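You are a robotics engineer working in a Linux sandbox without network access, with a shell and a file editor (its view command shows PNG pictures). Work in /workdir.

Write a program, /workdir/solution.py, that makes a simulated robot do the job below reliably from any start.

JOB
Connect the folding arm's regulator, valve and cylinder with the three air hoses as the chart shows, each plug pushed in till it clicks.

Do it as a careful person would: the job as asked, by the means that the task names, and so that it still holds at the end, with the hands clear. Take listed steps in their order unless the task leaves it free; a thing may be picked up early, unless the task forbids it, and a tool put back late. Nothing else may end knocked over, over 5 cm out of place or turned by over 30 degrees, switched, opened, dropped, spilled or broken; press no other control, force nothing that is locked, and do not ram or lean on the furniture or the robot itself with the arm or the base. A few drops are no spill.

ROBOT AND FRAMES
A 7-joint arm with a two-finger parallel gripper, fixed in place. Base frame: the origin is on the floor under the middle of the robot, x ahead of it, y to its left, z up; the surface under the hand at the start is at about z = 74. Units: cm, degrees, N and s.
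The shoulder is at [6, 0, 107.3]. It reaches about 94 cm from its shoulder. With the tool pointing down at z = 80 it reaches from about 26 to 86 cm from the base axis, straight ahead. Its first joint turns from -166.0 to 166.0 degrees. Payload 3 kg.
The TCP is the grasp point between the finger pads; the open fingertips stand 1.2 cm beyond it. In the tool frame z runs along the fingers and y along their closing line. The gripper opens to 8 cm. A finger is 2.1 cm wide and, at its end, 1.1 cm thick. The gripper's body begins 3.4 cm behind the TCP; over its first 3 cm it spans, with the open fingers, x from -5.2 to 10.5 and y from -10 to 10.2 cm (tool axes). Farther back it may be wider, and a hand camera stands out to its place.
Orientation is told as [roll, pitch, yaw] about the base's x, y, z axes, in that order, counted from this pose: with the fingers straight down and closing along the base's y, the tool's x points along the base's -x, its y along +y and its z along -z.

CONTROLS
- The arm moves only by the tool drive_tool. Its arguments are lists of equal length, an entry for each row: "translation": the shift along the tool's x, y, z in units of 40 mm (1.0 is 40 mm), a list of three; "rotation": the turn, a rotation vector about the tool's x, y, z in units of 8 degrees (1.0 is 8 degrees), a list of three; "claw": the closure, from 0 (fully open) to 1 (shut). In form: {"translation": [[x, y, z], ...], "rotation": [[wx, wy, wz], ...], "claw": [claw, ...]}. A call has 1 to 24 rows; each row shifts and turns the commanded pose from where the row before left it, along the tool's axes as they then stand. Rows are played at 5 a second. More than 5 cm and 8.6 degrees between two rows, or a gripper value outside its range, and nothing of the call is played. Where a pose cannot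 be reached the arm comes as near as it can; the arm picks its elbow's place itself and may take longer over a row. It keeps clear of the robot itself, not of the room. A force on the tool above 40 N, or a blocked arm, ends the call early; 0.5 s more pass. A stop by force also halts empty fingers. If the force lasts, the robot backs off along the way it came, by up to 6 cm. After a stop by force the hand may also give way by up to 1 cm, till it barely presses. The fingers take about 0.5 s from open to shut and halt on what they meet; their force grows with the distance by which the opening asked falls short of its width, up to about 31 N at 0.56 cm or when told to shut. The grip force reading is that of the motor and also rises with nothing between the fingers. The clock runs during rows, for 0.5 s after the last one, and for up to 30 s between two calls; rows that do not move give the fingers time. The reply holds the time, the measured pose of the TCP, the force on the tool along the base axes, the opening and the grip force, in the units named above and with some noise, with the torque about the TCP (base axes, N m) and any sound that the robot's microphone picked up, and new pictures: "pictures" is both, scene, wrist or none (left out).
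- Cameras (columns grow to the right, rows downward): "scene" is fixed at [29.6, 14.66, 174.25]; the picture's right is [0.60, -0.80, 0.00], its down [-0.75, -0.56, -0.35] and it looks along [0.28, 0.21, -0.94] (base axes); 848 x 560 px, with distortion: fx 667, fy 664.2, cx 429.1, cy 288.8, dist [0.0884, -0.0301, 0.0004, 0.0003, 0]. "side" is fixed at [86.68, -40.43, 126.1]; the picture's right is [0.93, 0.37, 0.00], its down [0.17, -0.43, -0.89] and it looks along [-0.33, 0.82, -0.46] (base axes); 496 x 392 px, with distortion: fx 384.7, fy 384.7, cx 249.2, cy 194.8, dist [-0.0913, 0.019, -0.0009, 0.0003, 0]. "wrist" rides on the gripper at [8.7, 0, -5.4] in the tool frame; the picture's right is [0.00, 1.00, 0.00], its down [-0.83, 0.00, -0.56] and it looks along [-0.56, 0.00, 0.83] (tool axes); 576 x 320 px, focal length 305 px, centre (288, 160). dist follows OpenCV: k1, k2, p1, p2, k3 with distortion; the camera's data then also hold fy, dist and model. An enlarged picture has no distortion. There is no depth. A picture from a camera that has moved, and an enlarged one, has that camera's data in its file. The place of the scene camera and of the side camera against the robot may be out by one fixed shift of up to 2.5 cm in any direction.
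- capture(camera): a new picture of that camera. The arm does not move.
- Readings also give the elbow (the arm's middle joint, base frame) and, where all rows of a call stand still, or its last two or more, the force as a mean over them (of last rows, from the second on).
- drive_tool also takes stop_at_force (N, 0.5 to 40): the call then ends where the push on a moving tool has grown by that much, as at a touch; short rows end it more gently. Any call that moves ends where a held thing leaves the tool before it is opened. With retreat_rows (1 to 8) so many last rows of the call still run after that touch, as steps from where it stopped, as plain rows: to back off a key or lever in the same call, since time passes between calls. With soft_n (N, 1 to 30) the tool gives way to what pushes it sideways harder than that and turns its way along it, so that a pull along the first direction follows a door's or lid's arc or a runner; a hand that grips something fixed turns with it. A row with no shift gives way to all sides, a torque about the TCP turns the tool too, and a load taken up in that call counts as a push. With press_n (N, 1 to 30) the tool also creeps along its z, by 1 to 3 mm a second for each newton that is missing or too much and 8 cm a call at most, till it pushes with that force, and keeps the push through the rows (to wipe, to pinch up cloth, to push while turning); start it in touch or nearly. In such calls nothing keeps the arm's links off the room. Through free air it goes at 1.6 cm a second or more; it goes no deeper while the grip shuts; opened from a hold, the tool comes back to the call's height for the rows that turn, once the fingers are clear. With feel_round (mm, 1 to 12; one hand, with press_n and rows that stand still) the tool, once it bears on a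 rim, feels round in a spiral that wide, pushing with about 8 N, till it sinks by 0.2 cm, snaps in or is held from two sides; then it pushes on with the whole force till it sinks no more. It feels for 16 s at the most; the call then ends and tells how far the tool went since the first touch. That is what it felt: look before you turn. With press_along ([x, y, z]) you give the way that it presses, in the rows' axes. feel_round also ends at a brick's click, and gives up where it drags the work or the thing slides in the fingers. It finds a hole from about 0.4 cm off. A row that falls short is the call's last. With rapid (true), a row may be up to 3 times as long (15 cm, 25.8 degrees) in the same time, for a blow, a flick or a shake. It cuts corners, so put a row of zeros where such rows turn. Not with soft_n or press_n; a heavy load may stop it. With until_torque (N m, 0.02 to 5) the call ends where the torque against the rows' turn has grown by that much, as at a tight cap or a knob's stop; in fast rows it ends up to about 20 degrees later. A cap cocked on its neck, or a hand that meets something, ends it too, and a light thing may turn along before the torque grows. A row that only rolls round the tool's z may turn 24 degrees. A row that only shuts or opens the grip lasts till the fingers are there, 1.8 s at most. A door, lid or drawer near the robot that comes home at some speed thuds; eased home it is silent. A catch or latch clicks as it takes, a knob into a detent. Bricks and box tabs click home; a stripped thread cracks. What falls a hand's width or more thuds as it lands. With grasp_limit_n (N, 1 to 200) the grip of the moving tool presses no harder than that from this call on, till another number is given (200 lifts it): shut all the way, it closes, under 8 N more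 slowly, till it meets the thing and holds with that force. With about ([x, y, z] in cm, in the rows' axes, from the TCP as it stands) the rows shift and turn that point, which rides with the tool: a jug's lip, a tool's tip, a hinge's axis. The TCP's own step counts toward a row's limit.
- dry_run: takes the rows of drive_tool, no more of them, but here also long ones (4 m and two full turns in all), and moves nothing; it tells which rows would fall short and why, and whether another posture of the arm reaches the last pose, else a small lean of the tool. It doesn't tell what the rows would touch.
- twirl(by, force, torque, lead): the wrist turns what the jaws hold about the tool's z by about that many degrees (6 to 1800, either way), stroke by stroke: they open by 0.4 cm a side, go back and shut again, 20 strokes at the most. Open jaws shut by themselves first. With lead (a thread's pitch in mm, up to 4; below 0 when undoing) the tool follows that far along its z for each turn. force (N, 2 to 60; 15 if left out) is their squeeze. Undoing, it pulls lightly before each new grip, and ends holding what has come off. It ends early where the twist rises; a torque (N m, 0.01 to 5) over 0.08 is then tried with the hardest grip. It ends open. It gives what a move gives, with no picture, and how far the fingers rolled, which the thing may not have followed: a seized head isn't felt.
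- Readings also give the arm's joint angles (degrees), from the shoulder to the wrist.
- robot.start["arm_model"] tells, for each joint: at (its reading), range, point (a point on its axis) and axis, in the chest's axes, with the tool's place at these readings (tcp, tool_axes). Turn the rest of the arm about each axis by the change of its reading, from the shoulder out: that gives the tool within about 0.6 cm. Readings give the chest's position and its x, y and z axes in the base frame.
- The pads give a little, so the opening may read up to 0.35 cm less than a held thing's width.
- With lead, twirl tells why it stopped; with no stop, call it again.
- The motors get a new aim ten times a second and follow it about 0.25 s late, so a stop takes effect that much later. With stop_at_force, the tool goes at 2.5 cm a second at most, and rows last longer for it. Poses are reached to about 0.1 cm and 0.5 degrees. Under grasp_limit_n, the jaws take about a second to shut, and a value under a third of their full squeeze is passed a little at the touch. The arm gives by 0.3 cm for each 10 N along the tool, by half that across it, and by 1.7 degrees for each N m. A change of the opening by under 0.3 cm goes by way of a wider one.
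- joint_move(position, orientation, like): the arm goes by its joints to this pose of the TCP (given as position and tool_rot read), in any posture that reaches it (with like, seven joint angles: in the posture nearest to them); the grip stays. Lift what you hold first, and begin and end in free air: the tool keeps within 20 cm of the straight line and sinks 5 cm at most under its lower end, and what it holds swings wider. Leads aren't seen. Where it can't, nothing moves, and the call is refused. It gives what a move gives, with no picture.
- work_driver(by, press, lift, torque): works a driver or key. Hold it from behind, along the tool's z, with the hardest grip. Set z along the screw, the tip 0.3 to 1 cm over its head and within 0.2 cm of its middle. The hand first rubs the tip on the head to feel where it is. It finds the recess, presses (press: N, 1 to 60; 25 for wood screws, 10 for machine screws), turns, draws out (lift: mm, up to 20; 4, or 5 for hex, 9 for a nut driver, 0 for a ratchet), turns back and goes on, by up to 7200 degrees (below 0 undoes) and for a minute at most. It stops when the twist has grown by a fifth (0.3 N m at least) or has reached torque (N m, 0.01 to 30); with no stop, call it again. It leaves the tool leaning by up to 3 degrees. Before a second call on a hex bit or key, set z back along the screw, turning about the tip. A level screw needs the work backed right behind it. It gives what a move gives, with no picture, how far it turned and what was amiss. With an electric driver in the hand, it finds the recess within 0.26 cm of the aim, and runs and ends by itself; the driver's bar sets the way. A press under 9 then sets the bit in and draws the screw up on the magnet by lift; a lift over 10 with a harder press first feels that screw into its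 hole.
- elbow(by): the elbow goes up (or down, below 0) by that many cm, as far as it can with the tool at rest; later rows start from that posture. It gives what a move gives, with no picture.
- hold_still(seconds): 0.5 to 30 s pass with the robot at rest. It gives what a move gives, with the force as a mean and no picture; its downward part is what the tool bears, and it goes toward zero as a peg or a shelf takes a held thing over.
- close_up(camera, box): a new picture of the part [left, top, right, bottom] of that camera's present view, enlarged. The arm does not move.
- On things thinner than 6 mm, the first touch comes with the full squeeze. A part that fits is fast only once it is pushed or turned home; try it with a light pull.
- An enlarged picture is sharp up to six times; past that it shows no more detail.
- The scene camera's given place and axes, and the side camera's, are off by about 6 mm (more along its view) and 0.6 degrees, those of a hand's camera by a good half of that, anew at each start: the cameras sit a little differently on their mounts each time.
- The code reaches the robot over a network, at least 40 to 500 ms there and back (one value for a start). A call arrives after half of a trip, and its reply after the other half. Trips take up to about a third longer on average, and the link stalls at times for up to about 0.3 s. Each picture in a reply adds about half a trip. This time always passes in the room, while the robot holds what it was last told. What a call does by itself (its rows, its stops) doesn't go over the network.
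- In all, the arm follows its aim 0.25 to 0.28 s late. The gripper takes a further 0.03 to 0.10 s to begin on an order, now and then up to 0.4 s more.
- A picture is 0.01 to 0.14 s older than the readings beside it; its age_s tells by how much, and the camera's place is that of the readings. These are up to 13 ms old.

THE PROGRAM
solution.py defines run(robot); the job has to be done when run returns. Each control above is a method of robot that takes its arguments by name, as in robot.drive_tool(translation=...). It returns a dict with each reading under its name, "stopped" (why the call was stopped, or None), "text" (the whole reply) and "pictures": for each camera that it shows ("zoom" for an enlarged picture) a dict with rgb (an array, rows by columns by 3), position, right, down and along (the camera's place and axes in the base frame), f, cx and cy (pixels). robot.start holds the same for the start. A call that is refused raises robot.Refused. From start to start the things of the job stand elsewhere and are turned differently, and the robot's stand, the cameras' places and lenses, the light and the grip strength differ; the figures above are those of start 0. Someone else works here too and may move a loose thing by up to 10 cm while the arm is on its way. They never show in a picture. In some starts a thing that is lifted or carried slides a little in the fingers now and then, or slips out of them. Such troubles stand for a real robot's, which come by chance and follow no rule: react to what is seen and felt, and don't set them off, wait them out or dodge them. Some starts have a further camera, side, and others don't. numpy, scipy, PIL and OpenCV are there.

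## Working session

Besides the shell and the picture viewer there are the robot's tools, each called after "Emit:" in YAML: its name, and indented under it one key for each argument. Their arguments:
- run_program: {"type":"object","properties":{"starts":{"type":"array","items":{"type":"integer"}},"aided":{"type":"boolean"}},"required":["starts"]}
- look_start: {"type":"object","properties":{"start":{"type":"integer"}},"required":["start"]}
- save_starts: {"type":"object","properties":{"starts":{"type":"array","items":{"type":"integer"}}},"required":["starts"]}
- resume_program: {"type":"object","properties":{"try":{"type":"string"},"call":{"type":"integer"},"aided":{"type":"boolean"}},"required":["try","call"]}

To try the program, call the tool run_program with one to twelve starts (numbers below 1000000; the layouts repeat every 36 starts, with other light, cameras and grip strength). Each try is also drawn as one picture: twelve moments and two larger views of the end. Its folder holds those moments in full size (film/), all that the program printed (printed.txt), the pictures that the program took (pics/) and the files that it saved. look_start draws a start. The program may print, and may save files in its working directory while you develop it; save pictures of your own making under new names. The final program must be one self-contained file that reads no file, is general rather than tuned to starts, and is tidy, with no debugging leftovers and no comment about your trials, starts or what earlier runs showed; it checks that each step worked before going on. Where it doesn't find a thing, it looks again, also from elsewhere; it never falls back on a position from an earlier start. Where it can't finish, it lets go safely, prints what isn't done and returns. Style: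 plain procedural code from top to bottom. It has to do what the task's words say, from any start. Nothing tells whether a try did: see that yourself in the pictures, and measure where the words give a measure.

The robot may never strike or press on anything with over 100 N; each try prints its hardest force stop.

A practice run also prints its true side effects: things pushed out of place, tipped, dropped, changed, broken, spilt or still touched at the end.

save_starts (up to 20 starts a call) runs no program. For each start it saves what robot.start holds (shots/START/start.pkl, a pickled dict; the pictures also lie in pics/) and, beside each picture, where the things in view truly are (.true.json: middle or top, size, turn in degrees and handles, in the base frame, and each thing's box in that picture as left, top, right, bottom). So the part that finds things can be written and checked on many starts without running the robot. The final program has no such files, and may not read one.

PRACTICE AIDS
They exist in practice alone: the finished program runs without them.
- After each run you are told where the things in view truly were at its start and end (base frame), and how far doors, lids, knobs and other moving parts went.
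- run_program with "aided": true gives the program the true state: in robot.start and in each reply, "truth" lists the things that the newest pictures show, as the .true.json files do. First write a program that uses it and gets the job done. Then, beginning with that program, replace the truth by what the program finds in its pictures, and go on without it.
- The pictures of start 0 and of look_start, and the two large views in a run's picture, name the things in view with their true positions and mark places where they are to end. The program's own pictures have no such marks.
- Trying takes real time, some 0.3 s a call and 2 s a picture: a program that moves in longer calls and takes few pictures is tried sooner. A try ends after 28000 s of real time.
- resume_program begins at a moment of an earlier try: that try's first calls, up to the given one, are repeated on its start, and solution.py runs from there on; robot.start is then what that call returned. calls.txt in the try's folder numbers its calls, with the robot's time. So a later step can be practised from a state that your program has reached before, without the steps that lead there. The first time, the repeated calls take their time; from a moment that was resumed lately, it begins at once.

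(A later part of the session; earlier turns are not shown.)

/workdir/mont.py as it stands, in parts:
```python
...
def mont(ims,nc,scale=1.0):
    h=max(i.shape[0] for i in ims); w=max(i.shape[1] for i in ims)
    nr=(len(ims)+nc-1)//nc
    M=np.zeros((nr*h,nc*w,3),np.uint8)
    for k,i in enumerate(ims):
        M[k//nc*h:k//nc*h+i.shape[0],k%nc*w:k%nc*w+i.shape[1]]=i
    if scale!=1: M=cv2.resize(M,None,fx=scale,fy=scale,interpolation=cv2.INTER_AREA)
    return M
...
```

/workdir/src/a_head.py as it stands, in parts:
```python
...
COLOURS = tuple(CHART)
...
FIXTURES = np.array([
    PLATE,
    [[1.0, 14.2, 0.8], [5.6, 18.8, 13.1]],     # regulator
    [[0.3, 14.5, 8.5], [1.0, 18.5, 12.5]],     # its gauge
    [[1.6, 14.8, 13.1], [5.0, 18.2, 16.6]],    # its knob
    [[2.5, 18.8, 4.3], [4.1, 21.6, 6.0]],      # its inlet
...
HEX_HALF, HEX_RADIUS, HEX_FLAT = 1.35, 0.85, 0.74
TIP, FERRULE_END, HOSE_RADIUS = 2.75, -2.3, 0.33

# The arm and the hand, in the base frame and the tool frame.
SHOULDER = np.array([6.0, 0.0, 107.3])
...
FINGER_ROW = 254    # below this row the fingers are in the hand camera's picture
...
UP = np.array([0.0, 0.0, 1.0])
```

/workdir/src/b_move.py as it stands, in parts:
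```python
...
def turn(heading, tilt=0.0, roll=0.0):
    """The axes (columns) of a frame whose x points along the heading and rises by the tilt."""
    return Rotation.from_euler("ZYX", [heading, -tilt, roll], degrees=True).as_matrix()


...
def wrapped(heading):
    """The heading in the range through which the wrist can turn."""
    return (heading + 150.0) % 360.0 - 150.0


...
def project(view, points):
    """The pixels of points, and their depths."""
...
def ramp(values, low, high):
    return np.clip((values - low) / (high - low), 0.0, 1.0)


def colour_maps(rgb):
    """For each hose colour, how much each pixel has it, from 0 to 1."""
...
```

```bash
cd /workdir && cat src/c_rail.py src/x_collect.py mk.py mont.py mp.py; ls runs | head -50
```

```text
# ---------------------------------------------------------------- finding the rail

def set_frame(bot, place, heading):
    """Make the frame at this place and heading, told in the working frame, the working frame."""
    bot["origin"] = bot["origin"] + bot["axes"] @ place
    bot["axes"] = bot["axes"] @ turn(heading)


def find_plate(view, middle, span, cell, headings):
    """The best fit of the yellow plate on the bench: its score, and the rail frame that it gives."""
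    yellow = colour_maps(view["rgb"])["yellow"]
    steps = np.arange(-span, span, cell)
    grid = np.stack(np.meshgrid(steps, steps, [0.7], indexing="ij"), axis=-1)[:, :, 0]
    width, length = np.round((PLATE[1, :2] - PLATE[0, :2]) / cell).astype(int) | 1
    rim = 2 * int(2.5 / cell)
    best = (-1.0, None, None)
    for heading in headings:
        points = grid @ turn(heading).T + middle
        seen = sample(view, yellow, points)
        inner = cv2.blur(seen, (length, width), borderType=cv2.BORDER_CONSTANT)
        outer = cv2.blur(seen, (length + rim, width + rim), borderType=cv2.BORDER_CONSTANT)
        around = outer * (length + rim) * (width + rim) / (length * width) - inner
        score = inner - 1.5 * around
        at = np.unravel_index(score.argmax(), score.shape)
        if score[at] > best[0]:
            best = (score[at], points[at] - turn(heading) @ np.r_[PLATE.mean(axis=0)[:2], 0.7], heading)
    return best


def spot_rail(bot, sweep):
    """Set the rough rail frame from the fixed cameras or, with sweep, from a look round with the
    hand camera. Tells whether the rail was seen."""
    bot["origin"], bot["axes"] = BENCH_HEIGHT * UP, np.eye(3)
    fixed = [name for name in ("scene", "side") if name in bot["robot"].start["pictures"]]
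    for source in (30.0, 0.0, -30.0, -60.0, 60.0) if sweep else fixed:
        if sweep:
            view = view_from(bot, np.r_[turn(source) @ [48.0, 0.0, 42.0], source, 0.0, 0.0])
        else:
            view = make_view(bot, bot["robot"].capture(camera=source)["pictures"][source], False)
        score, place, heading = find_plate(
            view, np.array([55.0, 0.0, 0.0]), 100.0, 0.7, np.arange(-90.0, 90.0, 2.5))
        if score > 0.3:
            if turn(heading)[:, 0] @ place < 0.0:
                place = place + 2.0 * turn(heading) @ np.r_[PLATE.mean(axis=0)[:2], 0.0]
                heading += 180.0
            set_frame(bot, place, heading)
            print("rough rail", round(score, 2), place.round(1), heading)  #dev
            return True
    return False


def find_bore(view, guess, span):
    """The pixel of the port's mouth near a guess, and how well it matches: a dark bore, a grey
    ring and a brass face."""
    cell, half = 0.04, 19
    count = half + int(span / cell)
    steps = np.arange(-count, count + 1) * cell
    face = guess + np.stack(np.meshgrid([0.0], steps, steps, indexing="ij"), axis=-1)[0]
    patch = sample(view, view["rgb"].astype(np.float32), face)
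    radius = np.hypot(*np.mgrid[-half:half + 1, -half:half + 1])[..., None] * cell
    bore, ring = ramp(radius, 0.32, 0.36), ramp(radius, 0.40, 0.44)
    pattern = (1 - bore) * [25, 28, 28] + (bore - ring) * [125, 125, 120] + ring * [105, 80, 20]
    blur = 0.9 * np.linalg.norm(guess - view["place"]) / view["focal"][0] / cell
    pattern = cv2.GaussianBlur(pattern.astype(np.float32), (0, 0), blur)
    disc = np.repeat(radius < 0.72, 3, axis=2).astype(np.float32)
    match = cv2.matchTemplate(patch, pattern, cv2.TM_CCOEFF_NORMED, mask=disc)
    match = np.nan_to_num(match, nan=0.0, posinf=0.0, neginf=0.0)
    i, j = np.add(np.unravel_index(match[1:-1, 1:-1].argmax(), np.subtract(match.shape, 2)), 1)
    offsets = [0.5 * (a - c) / min(a - 2 * b + c, -1e-6)
               for a, b, c in (match[i - 1:i + 2, j], match[i, j - 1:j + 2])]
    found = face[i + half, j + half] + np.r_[0.0, np.clip(offsets, -1.0, 1.0)] * cell
    return project(view, found)[0], match[i, j]


def fit_ports(views, guess, span):
    """Fit the rail frame (place, heading) and the camera's mount to the ports in the views.
    Gives these ten numbers, the count of sightings that agree, and their scatter in pixels."""
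    def as_seen(view, unknowns):
        view = remounted(view, unknowns[4:])
        axes = turn(unknowns[3])
        return dict(view, place=(view["place"] - unknowns[:3]) @ axes, axes=view["axes"] @ axes)

    sightings = []
    for index, view in enumerate(views):
        view = as_seen(view, guess)
        for port in PORT_Y:
            (u, v), _ = project(view, port_mouth(port))
            sight = port_mouth(port) - view["place"]
            if 20 < u < 556 and 20 < v < FINGER_ROW - 10 and sight[0] > 0.55 * np.linalg.norm(sight):
                pixel, match = find_bore(view, port_mouth(port), span)
                if match > 0.6:
                    sightings.append((index, port_mouth(port), pixel))
    if len(sightings) < 3:
        return guess, 0, np.inf

    def misses(unknowns):
        seen = [as_seen(view, unknowns) for view in views]
        errors = [project(seen[index], mouth)[0] - pixel for index, mouth, pixel in sightings]
        return np.r_[np.ravel(errors), 0.3 * unknowns[4:], 0.05 * unknowns[:4]]

    fit = least_squares(misses, guess, loss="soft_l1", f_scale=0.3)
    errors = np.linalg.norm(fit.fun[:-10].reshape(-1, 2), axis=1)
    return fit.x, int((errors < 1.0).sum()), float(np.median(errors))


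def measure_rail(bot, variant):
    """Refine the rail frame from above, then calibrate it and the camera's mount on the ports."""
    middle = np.array([4.0, -8.0, 0.0])
    for _ in range(3):
        view = view_from(bot, aiming_pose(bot, middle, 0.0, -5.0, 0.0, 50.0 + 3.0 * variant))
        score, place, heading = find_plate(view, middle, 55.0, 0.25, np.arange(-10.0, 10.1, 0.5))
        print("plate", round(score, 2), place.round(2), heading)  #dev
        if score < 0.25:
            return False
        set_frame(bot, place, heading)
        if np.linalg.norm(place) < 7.0:
            break
    looks = [(-22.0, 15.0, 22.0, 0.0), (0.0, 30.0, 20.0, 0.0), (0.0, 0.0, 18.0, 22.0),
             (0.0, 0.0, 0.0, 0.0), (0.0, 0.0, 28.0, 0.0), (0.0, 0.0, 18.0, -22.0),
             (0.0, -30.0, 20.0, 0.0), (10.0, 0.0, 20.0, 0.0)]
    views = []
    for y, heading, tilt, roll in looks:
        target = np.array([0.0, y + variant, PORT_Z])
        pose = aiming_pose(bot, target, heading, tilt, roll, 25.0 + variant, low=0.1)
        views.append(view_from(bot, pose))
    unknowns = np.zeros(10)
    for span in (1.6, 0.6, 0.3):
        unknowns, count, scatter = fit_ports(views, unknowns, span)
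        print("ports", unknowns.round(3), count, round(scatter, 3))  #dev
    if count < 16 or scatter > 0.5:
        return False
    set_frame(bot, unknowns[:3], unknowns[3])
    bot["mount"] = unknowns[4:]
    return True


def run(robot):
    import pickle
    bot = {"robot": robot, "reply": robot.start, "heard": "", "claw": 0.0,
           "origin": BENCH_HEIGHT * UP, "axes": np.eye(3), "mount": np.zeros(6)}
    print(spot_rail(bot, False), measure_rail(bot, 0))
    print("FRAME", bot["origin"].round(2), np.degrees(np.arctan2(bot["axes"][1,0], bot["axes"][0,0])).round(2), bot["mount"].round(2))
    views=[]; T={}
    for x,y,h,t,r,d in [(-14,28,10,-5,0,40),(-14,10,0,-20,0,42),(-14,-16,0,-5,0,42),(-14,-38,-15,-15,0,40)]:
        pose=aiming_pose(bot,np.array([x,y,0.]),h,t,r,d,low=-.1)
        views.append(view_from(bot,pose)); print(pose.round(1),bot["reply"]["joint angles"],bot["reply"]["elbow"])
        for th in robot.capture(camera="wrist")["truth"] if 0 else bot["reply"]["truth"]: T[(th["name"],tuple(th["centre"]))]=th
    for th in robot.start["truth"]: T[(th["name"],tuple(th["centre"]))]=th
    pickle.dump(dict(views=views,origin=bot["origin"],axes=bot["axes"],truth=list(T.values())),open("data.pkl","wb"))
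import sys,re
# usage: mk.py [final] parts...
a=sys.argv[1:]; final=a[0]=='final'
if final: a=a[1:]
t=''.join(open(f).read() for f in a)
if final: t=''.join(l for l in t.splitlines(True) if not l.rstrip().endswith('#dev'))
open('solution.py','w').write(t)
import pickle,numpy as np,cv2,sys
def mont(ims,nc,scale=1.0):
    h=max(i.shape[0] for i in ims); w=max(i.shape[1] for i in ims)
    nr=(len(ims)+nc-1)//nc
    M=np.zeros((nr*h,nc*w,3),np.uint8)
    for k,i in enumerate(ims):
        M[k//nc*h:k//nc*h+i.shape[0],k%nc*w:k%nc*w+i.shape[1]]=i
    if scale!=1: M=cv2.resize(M,None,fx=scale,fy=scale,interpolation=cv2.INTER_AREA)
    return M
if __name__=='__main__':
    cam=sys.argv[1]; out=sys.argv[2]; nc=int(sys.argv[3]); sc=float(sys.argv[4])
    ims=[]
    for s in sys.argv[5:]:
        d=pickle.load(open(f'shots/{s}/start.pkl','rb'))
        if cam not in d['pictures']: continue
        im=d['pictures'][cam]['rgb'][:,:,::-1].copy()
        cv2.putText(im,s,(10,40),0,1.2,(0,0,255),3)
        ims.append(im)
    cv2.imwrite(out,mont(ims,nc,sc))
import sys,cv2
from mont import mont
out=sys.argv[1]; nc=int(sys.argv[2]); sc=float(sys.argv[3]); ims=[]
for f in sys.argv[4:]:
    im=cv2.imread(f); cv2.putText(im,f.split('/')[-1][:-4],(5,20),0,.6,(255,0,255),2); ims.append(im)
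cv2.imwrite(out,mont(ims,nc,sc))
003_start0
004_start0
005_start0
006_start0
007_start0
008_start0
009_start0
010_start0
010_start1
010_start10
010_start12
010_start13
010_start14
010_start19
010_start20
010_start25
010_start3
010_start4
010_start8
```

View /workdir/start0/pics/000_scene.png

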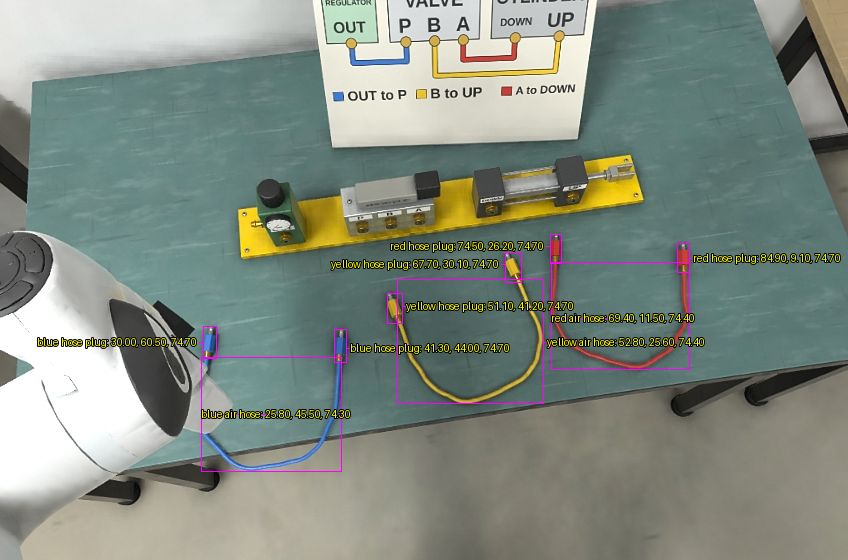

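```bash
cd /workdir && cat > t_show.py <<'E'
import pickle,sys,cv2,numpy as np
from mont import mont
ims=[]
for s in sys.argv[1:]:
    d=pickle.load(open(f'runs/010_start{s}/data.pkl','rb'))
    for v in d['views']:
        im=v['rgb'][:,:,::-1].copy(); cv2.putText(im,s,(5,20),0,.7,(255,0,255),2); ims.append(im)
cv2.imwrite('v/a.png',mont(ims,4,0.8))
print(d['truth'][:20])
for v in d['views']: print(v['place'].round(1),v['axes'][2].round(2))
E
python3 t_show.py 1 3 4 8
```

```text
[{'name': 'blue air hose', 'centre': [28.7, 29.5, 74.0], 'corners': [[27.6, 43.0, 74.8], [21.1, 33.1, 73.8], [32.4, 21.9, 73.7], [41.7, 31.3, 75.0]], 'top_z': 75.0}, {'name': 'blue hose plug', 'centre': [29.1, 44.8, 74.8], 'size': [1.7, 1.5, 5.0], 'yaw': -41.0, 'tilt': 90, 'foot_top_z': [74.0, 75.6]}, {'name': 'blue hose plug', 'centre': [42.9, 33.2, 74.9], 'size': [1.7, 1.5, 5.0], 'yaw': -32.0, 'tilt': 86, 'foot_top_z': [73.9, 75.8]}, {'name': 'red air hose', 'centre': [70.8, 2.4, 74.4], 'corners': [[63.4, 14.2, 74.7], [62.5, 0.9, 74.3], [77.3, -2.6, 74.3], [82.8, 9.5, 74.7]], 'top_z': 74.7}, {'name': 'red hose plug', 'centre': [63.9, 16.4, 74.7], 'size': [1.7, 1.5, 5.0], 'yaw': -14.0, 'tilt': 90, 'foot_top_z': [74.0, 75.5]}, {'name': 'red hose plug', 'centre': [83.4, 11.7, 74.7], 'size': [1.7, 1.5, 5.0], 'yaw': -14.0, 'tilt': 90, 'foot_top_z': [74.0, 75.5]}, {'name': 'yellow air hose', 'centre': [35.7, 36.5, 74.4], 'corners': [[29.6, 41.4, 74.3], [34.0, 28.4, 74.3], [47.4, 28.7, 74.7], [43.0, 48.3, 74.7]], 'top_z': 74.7}, {'name': 'yellow hose plug', 'centre': [45.3, 48.8, 74.7], 'size': [1.7, 1.5, 5.0], 'yaw': -78.0, 'tilt': 90, 'foot_top_z': [74.0, 75.5]}, {'name': 'yellow hose plug', 'centre': [49.6, 29.2, 74.7], 'size': [1.7, 1.5, 5.0], 'yaw': -79.0, 'tilt': 90, 'foot_top_z': [74.0, 75.5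]}]
[-30.3  25.2  36.7] [ 0.49  0.09 -0.87]
[-20.5  10.   41.6] [ 0.25  0.   -0.97]
[-30.9 -16.1  38.5] [ 0.49  0.01 -0.87]
[-23.4 -35.5  38.9] [ 0.32 -0.08 -0.94]
```

View /workdir/v/a.png

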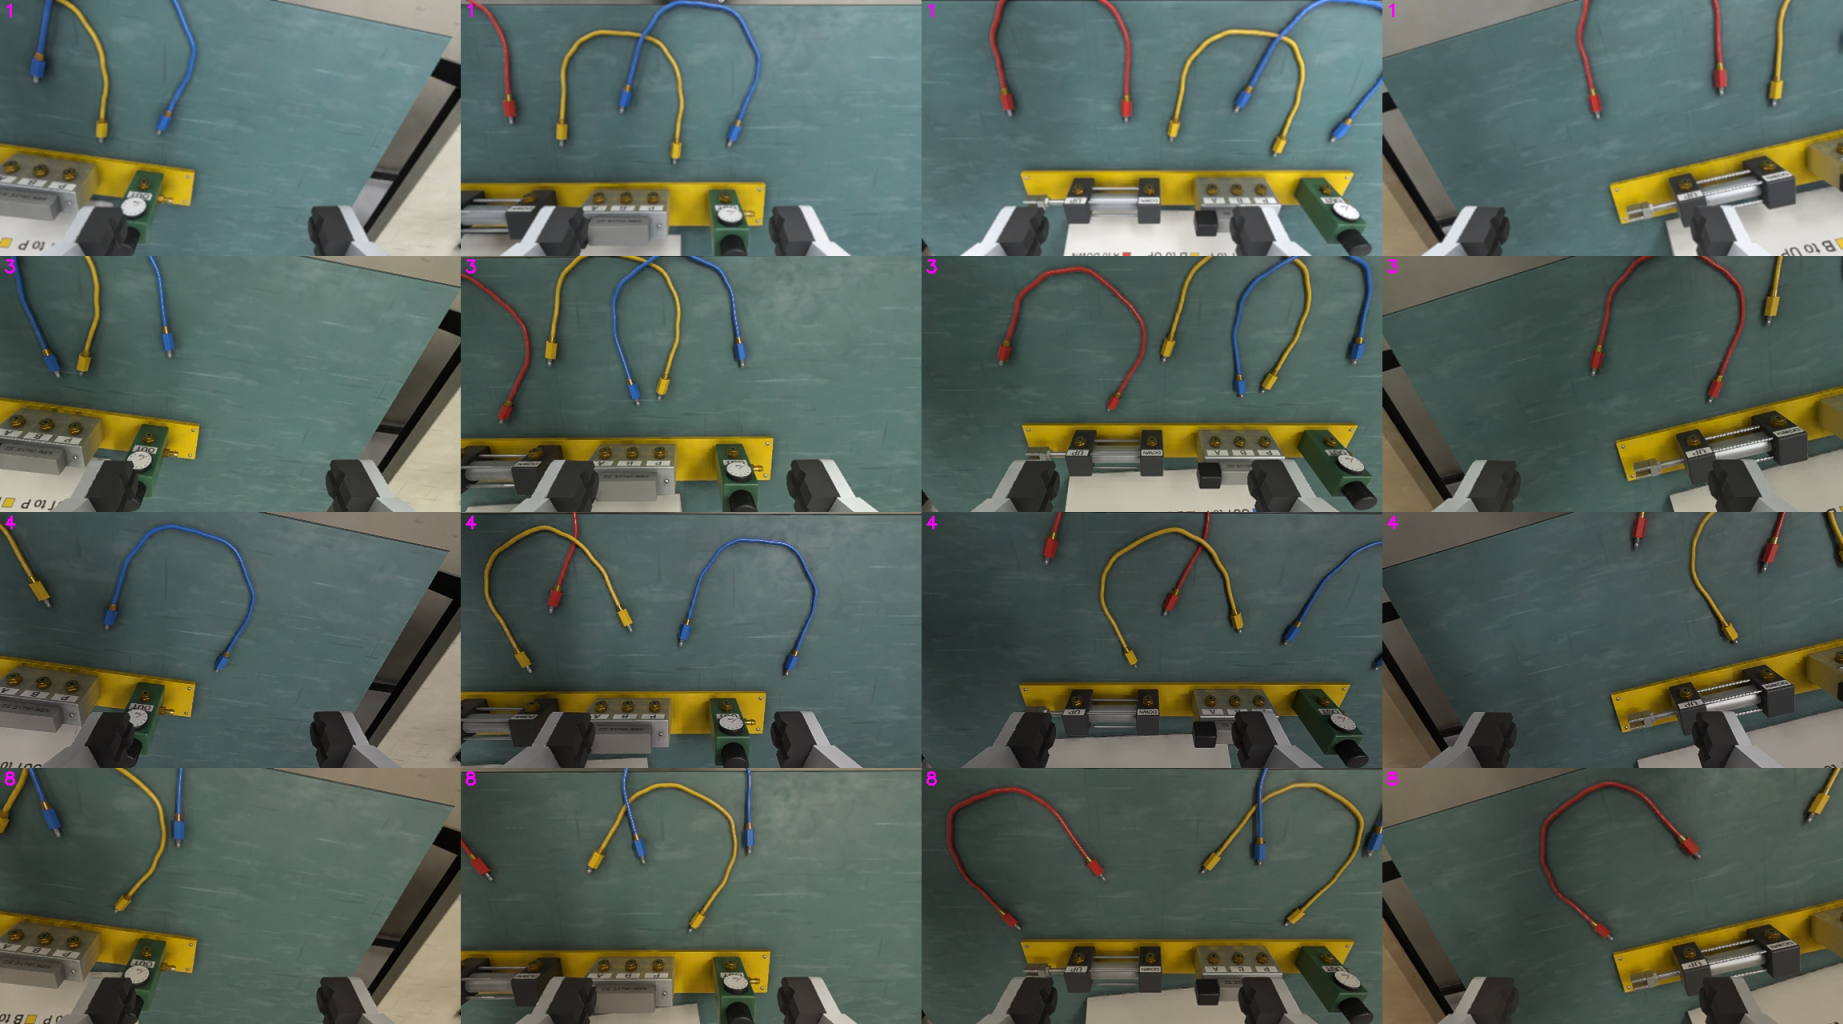

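```bash
cd /workdir && cat > src/d_plugs.py <<'E'


# ---------------------------------------------------------------- finding hoses and plugs

def box_corners(box):
    return np.array([[x, y, z] for x in box[:, 0] for y in box[:, 1] for z in box[:, 2]])


def sight_lines(view, pixels):
    """The directions in which the hand camera sees these pixels."""
    flat = (pixels - view["centre"]) / view["focal"]
    lines = np.concatenate([flat, np.ones_like(flat[..., :1])], axis=-1) @ view["axes"]
    return lines / np.linalg.norm(lines, axis=-1, keepdims=True)


def read_colours(view):
    """Add to a view, for each colour: where it shows, where it could be told at all, and how many
    pixels deep each pixel lies within it."""
    maps = colour_maps(view["rgb"])
    in_sight = np.ones(view["rgb"].shape[:2], np.float32)
    in_sight[FINGER_ROW:] = 0.0
    off_rail = in_sight.copy()
    for box in FIXTURES:
        pixels, depths = project(view, box_corners(box + [[-0.1], [0.1]]))
        if depths.min() > 1.0:
            cv2.fillConvexPoly(off_rail, cv2.convexHull(np.round(pixels).astype(np.int32)), 0.0)
    maps["yellow"] = maps["yellow"] * off_rail
    for colour in COLOURS:
        own = maps[colour] * in_sight
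        others = cv2.dilate(np.max([maps[c] for c in COLOURS if c != colour], axis=0), np.ones((3, 3)))
        bridged = np.minimum(cv2.morphologyEx(own, cv2.MORPH_CLOSE, np.ones((9, 9))), others)
        solid = cv2.resize(np.maximum(own, bridged), None, fx=3, fy=3) > 0.5
        inside = cv2.distanceTransform(solid.astype(np.uint8), cv2.DIST_L2, 5) / 3.0
        told = np.where(own > 0.5, 1.0, (1.0 - others) * (off_rail if colour == "yellow" else in_sight))
        view[colour] = np.dstack([own, told, inside[1::3, 1::3]]).astype(np.float32)
    return view


def carve(views):
    """For each colour, the points over the bench that have it in all views that show them: rows of
    x, y, z and the half width of the thing there."""
    cell = 0.25
    ground = np.stack(np.meshgrid(np.arange(-48.0, 12.0, cell), np.arange(-68.0, 54.0, cell), [0.0]), -1)[:, :, 0]
    heights = np.arange(0.35, 8.0, 0.4)
    widths = np.zeros((len(COLOURS), len(heights)) + ground.shape[:2], np.float32)
    for level, height in enumerate(heights):
        points = ground + height * UP
        total, count, against = np.zeros((3,) + widths[:, 0].shape, np.float32)
        for view in views:
            pixels, depths = project(view, points)
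            pixels = pixels.astype(np.float32)
            for index, colour in enumerate(COLOURS):
                own, told, inside = cv2.split(cv2.remap(view[colour], pixels, None, cv2.INTER_LINEAR))
                total[index] += told * inside * depths / view["focal"][0]
                count[index] += told
                against[index] += told * (1.0 - own)
        widths[:, level] = np.where((count > 1.6) & (against < 0.6), total / np.maximum(count, 1.0), 0.0)
    clouds = {}
    for colour, width in zip(COLOURS, widths):
        level = (width - 0.012 * heights[:, None, None]).argmax(axis=0)
        width = np.take_along_axis(width, level[None], axis=0)[0]
        clouds[colour] = np.dstack([ground[..., :2], heights[level], width])[width > 0.1]
    return clouds


def plug_outline(plug, place, lines):
    """By how much lines of sight miss a plug [x, y, z, heading, pitch] and the root of its hose."""
    axes = turn(plug[3], plug[4])
    start, lines = (place - plug[:3]) @ axes, lines @ axes
    across = np.maximum(np.hypot(lines[:, 1], lines[:, 2]), 0.05)
    nearest = start - ((lines[:, 1:] @ start[1:]) / across ** 2)[:, None] * lines
    off_axis = np.hypot(nearest[:, 1], nearest[:, 2])
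    misses = []
    for middle, half, radius in PLUG_PARTS:
        chord = np.sqrt(np.maximum(radius ** 2 - off_axis ** 2, 1e-3))
        past_end = (np.abs(nearest[:, 0] - middle) - half) * across - chord * np.abs(lines[:, 0])
        misses.append(np.maximum(off_axis - radius, past_end))
    return np.min(misses, axis=0), nearest[:, 0]


def fit_plug(views, colour, guesses):
    """Fit a plug to its outlines, from the best of the guesses. Gives the plug and, for each view,
    the share of its outline that does not agree (nan where the view does not show it)."""
    patches = []
    for view in views:
        pixel, depth = project(view, guesses[0][:3])
        size = max(depth, 3.0) / view["focal"][0]
        steps = np.arange(-3.8, 3.8, max(size, 0.1)) / size
        pixels = (pixel + np.stack(np.meshgrid(steps, steps), axis=-1)).astype(np.float32)
        own, told, _ = cv2.remap(view[colour], pixels, None, cv2.INTER_LINEAR).reshape(-1, 3).T
        patches.append((view["place"], sight_lines(view, pixels.reshape(-1, 2)), own, told, max(size, 0.1)))

    def compare(plug):
        for place, lines, own, told, size in patches:
            miss, along = plug_outline(plug, place, lines)
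            yield miss, along, ramp(-miss, -size, size) - own, told

    def misses(plug):
        errors = [error * told * (1.0 - ramp(-along, 2.6, 3.0)) for _, along, error, told in compare(plug)]
        return np.r_[np.concatenate(errors), 0.02 * plug[4]]

    def rough(plug):
        return sum((error ** 2 * told).sum() for _, _, error, told in compare(plug))

    plug = least_squares(misses, min(guesses, key=rough), x_scale=[0.1, 0.1, 0.1, 3.0, 3.0], max_nfev=20, ftol=1e-4).x
    faults = []
    for miss, along, error, told in compare(plug):
        near = (miss < 0.35) & (along > -2.8)
        shown = told[near].sum()
        faults.append((np.abs(error) * told)[near].sum() / shown if shown > 0.4 * max(near.sum(), 1) else np.nan)
    return plug, np.array(faults)


def find_plugs(views, colour, cloud):
    """The plugs of a colour, the best fit first."""
    found = []
    thick = cloud[cloud[:, 3] > 0.5]
    for _ in range(6):
        if len(thick) == 0:
            break
        spot = thick[thick[:, 3].argmax(), :3]
        thick = thick[np.linalg.norm(thick[:, :2] - spot[:2], axis=1) > 1.6]
        plug, faults = fit_plug(views, colour, [np.r_[spot, h, 0.0] for h in range(-180, 180, 15)])
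        faults = faults[~np.isnan(faults)]
        print("  cand", colour, spot.round(1), plug.round(2), faults.round(2)) if bot_verbose else 0  #dev
        if len(faults) >= 2 and faults.mean() < 0.2:
            found.append((faults.mean(), plug))
    plugs = []
    for _, plug in sorted(found, key=lambda entry: entry[0]):
        if all(np.linalg.norm(plug[:3] - other[:3]) > 1.4 for other in plugs):
            plugs.append(plug)
    return plugs
bot_verbose = False  #dev
E
cat >> src/a_head.py <<'E'
E
python3 - <<'E'
s=open('/workdir/src/a_head.py').read()
s=s.replace("TIP, FERRULE_END, HOSE_RADIUS = 2.75, -2.3, 0.33\n","TIP, FERRULE_END, HOSE_RADIUS = 2.75, -2.3, 0.33\nPLUG_PARTS = ((0.0, 1.35, 0.8), (-1.8, 0.5, 0.42), (-2.8, 0.6, 0.33))    # middle, half length, radius\n")
open('/workdir/src/a_head.py','w').write(s)
E
cat > t_plugs.py <<'E'
import pickle,sys,time,numpy as np
np.set_printoptions(suppress=True,linewidth=200)
exec(''.join(open('src/'+f).read() for f in ('a_head.py','b_move.py','d_plugs.py')))
bot_verbose=len(sys.argv)<4
for s in sys.argv[1:]:
    d=pickle.load(open(f'runs/010_start{s}/data.pkl','rb'))
    t=time.time(); views=[read_colours(v) for v in d['views']]; t1=time.time(); cl=carve(views); t2=time.time()
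    H=np.degrees(np.arctan2(d['axes'][1,0],d['axes'][0,0]))
    im=np.zeros((600,1220,3),np.uint8)
    for c in COLOURS:
        pl=find_plugs(views,c,cl[c])
        T=[np.r_[d['axes'].T@(np.array(th['centre'])-d['origin']),wrapped(th['yaw']+90-H),th['tilt']-90] for th in d['truth'] if th['name']==c+' hose plug']
        for p in pl:
            q=p.copy(); q[:3]+=0.2*turn(p[3],p[4])[:,0]
            e=min((q-t for t in T),key=lambda e:np.linalg.norm(e[:3]))
            print(s,c,len(pl),p.round(2),'err',e.round(2))
        for x,y,z,w in cl[c]:
            col=np.array({'blue':(255,120,0),'red':(0,0,255),'yellow':(0,220,220)}[c])*(1 if z<1.2 else .5)+(0 if z<1.2 else 127 if z>3 else 0)
            cv2.circle(im,(int((54-y)*10),int((12-x)*10)),1,col.tolist(),-1)
    cv2.imwrite(f'v/cl{s}.png',im)
    print('time',round(t1-t,2),round(t2-t1,2),round(time.time()-t2,2))
E
python3 t_plugs.py 1 3
```

```text
  cand blue [-15.2  -0.2   0.8] [-15.34  -0.28   0.67 -18.2   -1.85] [0.13 0.16 0.13]
  cand blue [-9.  18.2  0.8] [ -9.35  18.36   0.68 -18.89   2.59] [0.16 0.16 0.12]
  cand blue [-30.   11.2   2.4] [ -30.45   10.44    0.46 -102.39   -9.2 ] [0.16]
  cand blue [-30.    9.5   2.4] [-30.4    9.13   0.41 -96.12  -4.16] [0.19]
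1 blue 2 [-15.34  -0.28   0.67 -18.2   -1.85] err [ 0.18  0.02 -0.07  0.78  1.15]
1 blue 2 [ -9.35  18.36   0.68 -18.89   2.59] err [ 0.1  -0.02  0.05  0.08  2.59]
  cand yellow [ -9.2 -11.8   0.8] [ -9.73 -11.61   0.57  -8.56   1.01] [0.09 0.1  0.11]
  cand yellow [-6.8  8.2  0.8] [-6.22  8.14  0.52 -6.17 -0.44] [0.09 0.1  0.11]
1 yellow 2 [ -9.73 -11.61   0.57  -8.56   1.01] err [-0.    0.03 -0.06  0.42  1.01]
1 yellow 2 [-6.22  8.14  0.52 -6.17 -0.44] err [ 0.05  0.05 -0.12  0.81 -0.44]
  cand red [-15.2 -39.8   0.8] [-14.93 -39.84   0.61   0.14   8.88] [0.08 0.1 ]
  cand red [-14.  -19.8   0.8] [-13.73 -19.89   0.62  -3.06   2.74] [0.09 0.09 0.08]
1 red 2 [-13.73 -19.89   0.62  -3.06   2.74] err [ 0.1  -0.03 -0.01  0.92  2.74]
1 red 2 [-14.93 -39.84   0.61   0.14   8.88] err [0.09 0.05 0.   4.12 8.88]
time 0.33 2.6 4.09
  cand blue [-15.   18.    0.8] [-15.36  17.95   0.63  12.11   1.67] [0.09 0.11 0.08]
  cand blue [-8.2  0.   0.8] [-8.62 -0.18  0.69 16.12  2.63] [0.08 0.12 0.11]
3 blue 2 [-15.36  17.95   0.63  12.11   1.67] err [ 0.04 -0.01 -0.07  1.05  1.67]
3 blue 2 [-8.62 -0.18  0.69 16.12  2.63] err [-0.03 -0.03 -0.    1.06  2.63]
  cand yellow [-10.    5.    0.8] [ -9.52   4.86   0.57 -17.06  -1.09] [0.06 0.07 0.07]
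  cand yellow [-15.2 -13.5   0.4] [-15.79 -13.39   0.53 -13.63   1.12] [0.07 0.06 0.11]
3 yellow 2 [ -9.52   4.86   0.57 -17.06  -1.09] err [-0.01  0.02 -0.14  0.88 -1.09]
3 yellow 2 [-15.79 -13.39   0.53 -13.63   1.12] err [-0.01 -0.04 -0.17  1.31  1.12]
  cand red [-15.2 -40.2   0.8] [-15.02 -40.44   0.65 -31.39 -11.15] [0.06 0.07]
  cand red [ -5.2 -23.    0.8] [ -5.12 -23.07   0.55 -29.52  -0.69] [0.06 0.07 0.05]
3 red 2 [ -5.12 -23.07   0.55 -29.52  -0.69] err [ 0.04 -0.02 -0.16  0.42 -0.69]
3 red 2 [-15.02 -40.44   0.65 -31.39 -11.15] err [  0.01   0.01  -0.09  -1.45 -11.15]
time 0.2 1.78 2.01
```

```bash
cd /workdir && python3 t_plugs.py 0 4 8 10 12 13 14 19 20 25 | grep -v time; python3 mp.py v/a.png 3 0.5 v/cl{0,1,3,4,8,10,12,13,14,19,20,25}.png
```

```text
0 blue 2 [-13.11  30.09   0.57 -11.68   6.41] err [ 0.02 -0.06 -0.19 -1.68  6.41]
0 blue 2 [-16.78  10.43   0.66  -9.65   2.83] err [ 0.02 -0.06 -0.1   0.36  2.83]
0 yellow 2 [ -8.07 -18.24   0.66  11.35   1.09] err [-0.1  -0.15 -0.11  0.36  1.09]
0 yellow 2 [-11.97   1.39   0.66  12.65   3.  ] err [-0.12 -0.11 -0.11  1.65  3.  ]
0 red 2 [ -5.98 -25.61   0.71 -13.75  -0.35] err [-0.06 -0.05 -0.07  0.26 -0.35]
0 red 2 [-10.69 -45.04   0.71 -17.51  -8.99] err [-0.03 -0.04 -0.1  -3.51 -8.99]
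4 blue 2 [-11.18   9.5    0.63 -15.94  -0.64] err [-0.07  0.02 -0.11  0.08 -0.64]
4 blue 2 [ -5.57  28.66   0.68 -19.39   7.8 ] err [-0.06 -0.   -0.03 -3.38  7.8 ]
4 yellow 2 [ -6.26 -19.26   0.7   23.63   1.58] err [-0.18  0.03 -0.03  1.64  1.58]
4 yellow 2 [-13.69  -0.71   0.68  22.86  -0.53] err [-0.11  0.05 -0.05 -0.12 -0.53]
4 red 2 [-25.42 -30.26   0.72 -25.67  -4.19] err [-0.11  0.03 -0.13 -0.65 -6.19]
4 red 2 [-17.05 -12.12   0.67 -23.26  -0.66] err [-0.15  0.01 -0.07  0.75 -0.66]
8 blue 2 [-18.32   1.58   0.69  13.54  -2.71] err [ 0.   -0.08 -0.18  0.45  1.29]
8 blue 2 [-19.94  19.59   0.64   4.9    0.18] err [-0.03 -0.06 -0.12  0.81  0.18]
8 yellow 2 [ -5.64  11.1    0.58 -31.8   -0.93] err [-0.06 -0.07 -0.08  1.11 -0.93]
8 yellow 2 [-16.43  -5.86   0.57 -32.73  -0.28] err [-0.06 -0.12 -0.09  1.18 -0.28]
8 red 2 [ -4.93 -42.24   0.78  34.4    5.14] err [-0.14 -0.02  0.13  3.31  5.14]
8 red 2 [-15.34 -25.25   0.64  32.29   0.91] err [-0.06 -0.13 -0.02  1.2   0.91]
10 blue 2 [-10.33  14.22   0.7  -36.1   -0.17] err [-0.07 -0.02 -0.01 -0.02 -0.17]
10 blue 2 [  1.4   30.31   0.78 -41.18   5.64] err [-0.26  0.09  0.08 -5.1   5.64]
10 yellow 2 [-17.51   6.25   0.59  29.26  -1.12] err [-0.09  0.06 -0.13  0.34 -1.12]
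10 yellow 2 [ -7.74 -11.18   0.61  29.75  -0.61] err [-0.06  0.04 -0.11  0.83 -0.61]
10 red 2 [ -7.19 -45.11   0.78  14.99   5.99] err [-0.15  0.14  0.08  4.06  5.99]
10 red 2 [-11.04 -25.56   0.64  11.65   0.66] err [-0.07  0.02 -0.07  0.73  0.66]
12 blue 2 [-10.63  11.75   0.66  36.27   1.33] err [-0.05  0.05 -0.04  1.31  1.33]
12 blue 2 [-21.96  28.22   0.59  35.44  10.43] err [-0.    0.   -0.07  0.48 10.43]
12 yellow 2 [ -8.82 -16.94   0.59   0.57   1.3 ] err [-0.09 -0.06 -0.1   0.6   1.3 ]
12 yellow 2 [-6.17  0.59  0.65 -9.23  0.82] err [-0.05  0.04 -0.04  0.81  0.82]
12 red 2 [-16.18 -19.61   0.65   3.53   2.43] err [-0.05 -0.02 -0.04  1.57  2.43]
12 red 2 [-14.5  -38.97   0.75  10.88  11.85] err [-0.06  0.04  0.09  5.92 11.85]
13 blue 2 [ -9.63  16.88   0.75 -38.2    1.13] err [-0.02 -0.1   0.06  0.72  1.13]
13 blue 2 [  1.81  32.26   1.79 -41.32   4.34] err [-1.15 -0.29  1.11 -2.4   4.34]
13 yellow 2 [-10.59  -0.31   0.64  14.55   2.03] err [-0.05 -0.07 -0.06  0.47  2.03]
13 yellow 2 [ -1.94 -11.15   0.69  41.56   2.69] err [-0.01 -0.16  0.    0.48  2.69]
13 red 2 [ -5.39 -27.11   0.67 -31.31  -1.89] err [-0.07 -0.08 -0.04 -0.39 -1.89]
13 red 2 [-14.38 -44.37   0.66 -31.8  -15.81] err [ -0.03  -0.08  -0.09  -3.88 -15.81]
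14 blue 2 [-23.85   6.57   0.63 -29.42  -3.89] err [-0.07 -0.03 -0.09  1.61 -3.89]
14 blue 2 [-13.43  23.57   0.81 -29.93  -3.25] err [-0.13 -0.01  0.09  2.1  -3.25]
14 yellow 2 [ -5.3    2.45   0.58 -31.39  -3.45] err [-0.05 -0.06 -0.14  0.63 -3.45]
14 yellow 2 [-15.97 -14.52   0.51 -31.02  -0.88] err [-0.1  -0.05 -0.2   1.   -0.88]
14 red 2 [ -6.75 -39.17   0.71  35.4    6.29] err [-0.07 -0.02  0.03  3.42  6.29]
14 red 2 [-17.42 -22.3    0.69  33.5    2.44] err [-0.14 -0.12 -0.01  1.53  2.44]
19 blue 2 [ -6.09  30.89   0.74 -29.43   1.2 ] err [ 0.07 -0.01  0.09 -0.39  1.2 ]
19 blue 2 [-15.85  13.53   0.68 -28.49   1.06] err [0.15 0.08 0.03 0.55 1.06]
19 yellow 2 [ -4.58   8.94   0.59 -14.37  -2.46] err [ 0.2   0.01 -0.07  0.67 -2.46]
19 yellow 2 [ -9.8  -10.34   0.51 -14.73  -1.66] err [ 0.22  0.09 -0.15  0.31 -1.66]
19 red 2 [ -5.8  -42.4    0.71  28.51   6.37] err [0.2  0.07 0.08 3.55 6.37]
19 red 2 [-14.35 -24.34   0.59  25.54   0.59] err [ 0.13  0.02 -0.06  0.58  0.59]
20 blue 2 [ -4.49  15.32   0.7  -37.44   1.85] err [-0.07 -0.08  0.03 -0.47  1.85]
20 blue 2 [-16.59  -0.61   0.67 -39.28  -9.46] err [-0.09  0.05 -0.03 -2.31 -9.46]
20 yellow 2 [ -5.6  -13.45   0.57   5.39  -1.95] err [-0.09 -0.07 -0.11  0.36 -1.95]
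20 yellow 2 [-7.08  6.53  0.57  3.45 -2.51] err [-0.   -0.04 -0.11 -0.58 -2.51]
20 red 2 [-14.63 -14.32   0.66  -4.24   1.5 ] err [-0.07  0.02 -0.11 -0.27  0.5 ]
20 red 2 [-15.9  -34.2    0.62  -3.02   1.45] err [-0.01  0.01 -0.05  0.95  1.45]
25 blue 2 [ -6.08  25.02   0.71 -28.17   3.92] err [-0.01 -0.11  0.03 -2.16  3.92]
25 blue 2 [-14.53   7.67   0.67 -22.4    3.8 ] err [-0.03 -0.12 -0.02  0.62  3.8 ]
25 yellow 2 [ -4.33 -13.48   0.59   6.88  -1.95] err [-0.07 -0.16 -0.12 -0.1  -1.95]
25 yellow 2 [-6.57  6.05  0.55  5.74 -1.53] err [ 0.02 -0.09 -0.16  0.76 -1.53]
25 red 2 [ -7.82 -45.21   0.68   1.58   0.03] err [-0.08 -0.02 -0.02 -0.41  0.03]
25 red 2 [ -8.5  -25.25   0.7    1.96   0.09] err [-0.06 -0.14 -0.   -0.02  0.09]
```

View /workdir/v/a.png

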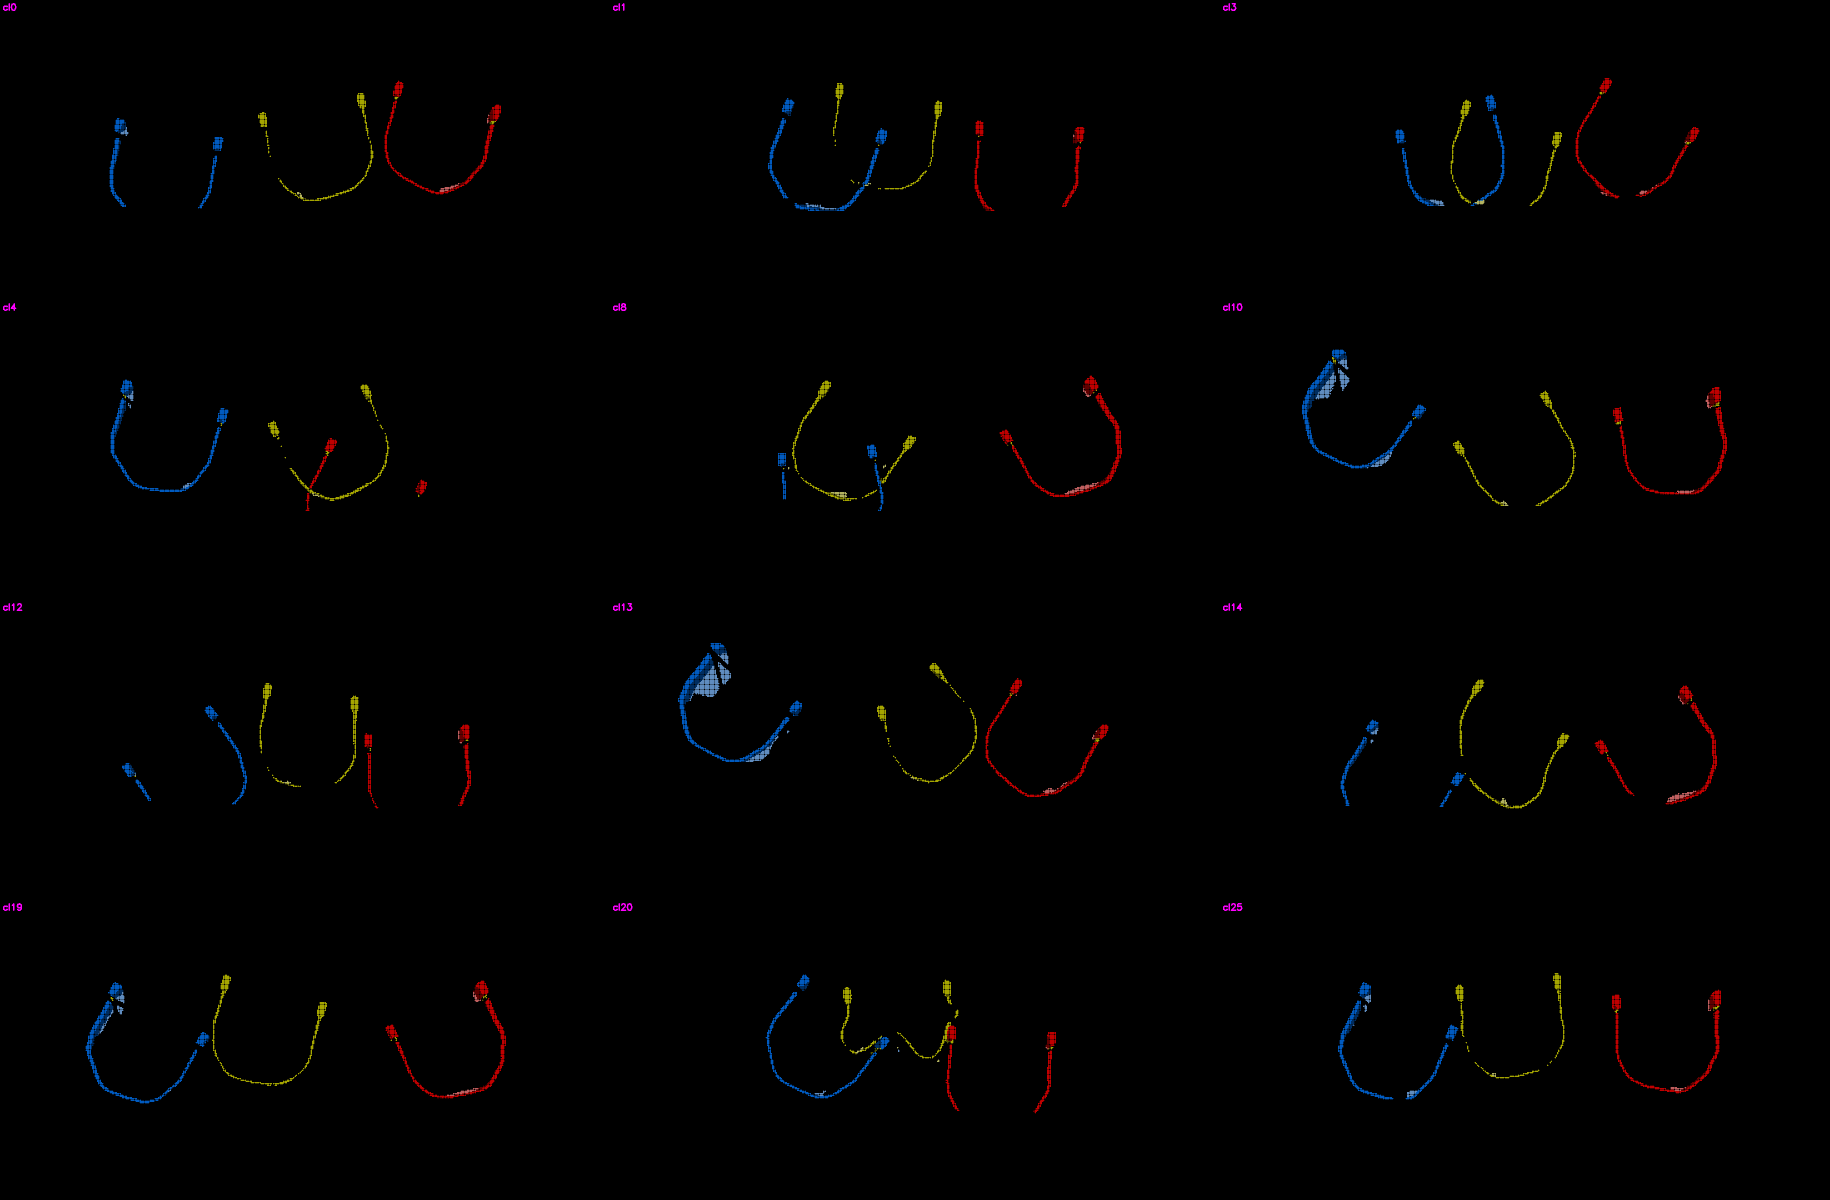

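```bash
cd /workdir && cat > t_col.py <<'E'
import pickle,sys,time,numpy as np
from mont import mont
exec(''.join(open('src/'+f).read() for f in ('a_head.py','b_move.py','d_plugs.py')))
ims=[]
for s,k,(x,y) in [(1,1,(110,20)),(20,1,(130,70)),(3,1,(90,60)),(13,2,(230,80))]:
    d=pickle.load(open(f'runs/010_start{s}/data.pkl','rb'))
    v=d['views'][k]; m=colour_maps(v['rgb'])
    crop=lambda a: cv2.resize(a[y:y+130,x:x+190],None,fx=3,fy=3,interpolation=cv2.INTER_NEAREST)
    ims.append(crop(v['rgb'][:,:,::-1]))
    ims.append(crop((np.dstack([m['blue'],m['yellow'],np.maximum(m['red'],m['yellow'])])*255).astype(np.uint8)))
cv2.imwrite('v/a.png',mont(ims,2))
E
python3 t_col.py
```

```text
(no output)
```

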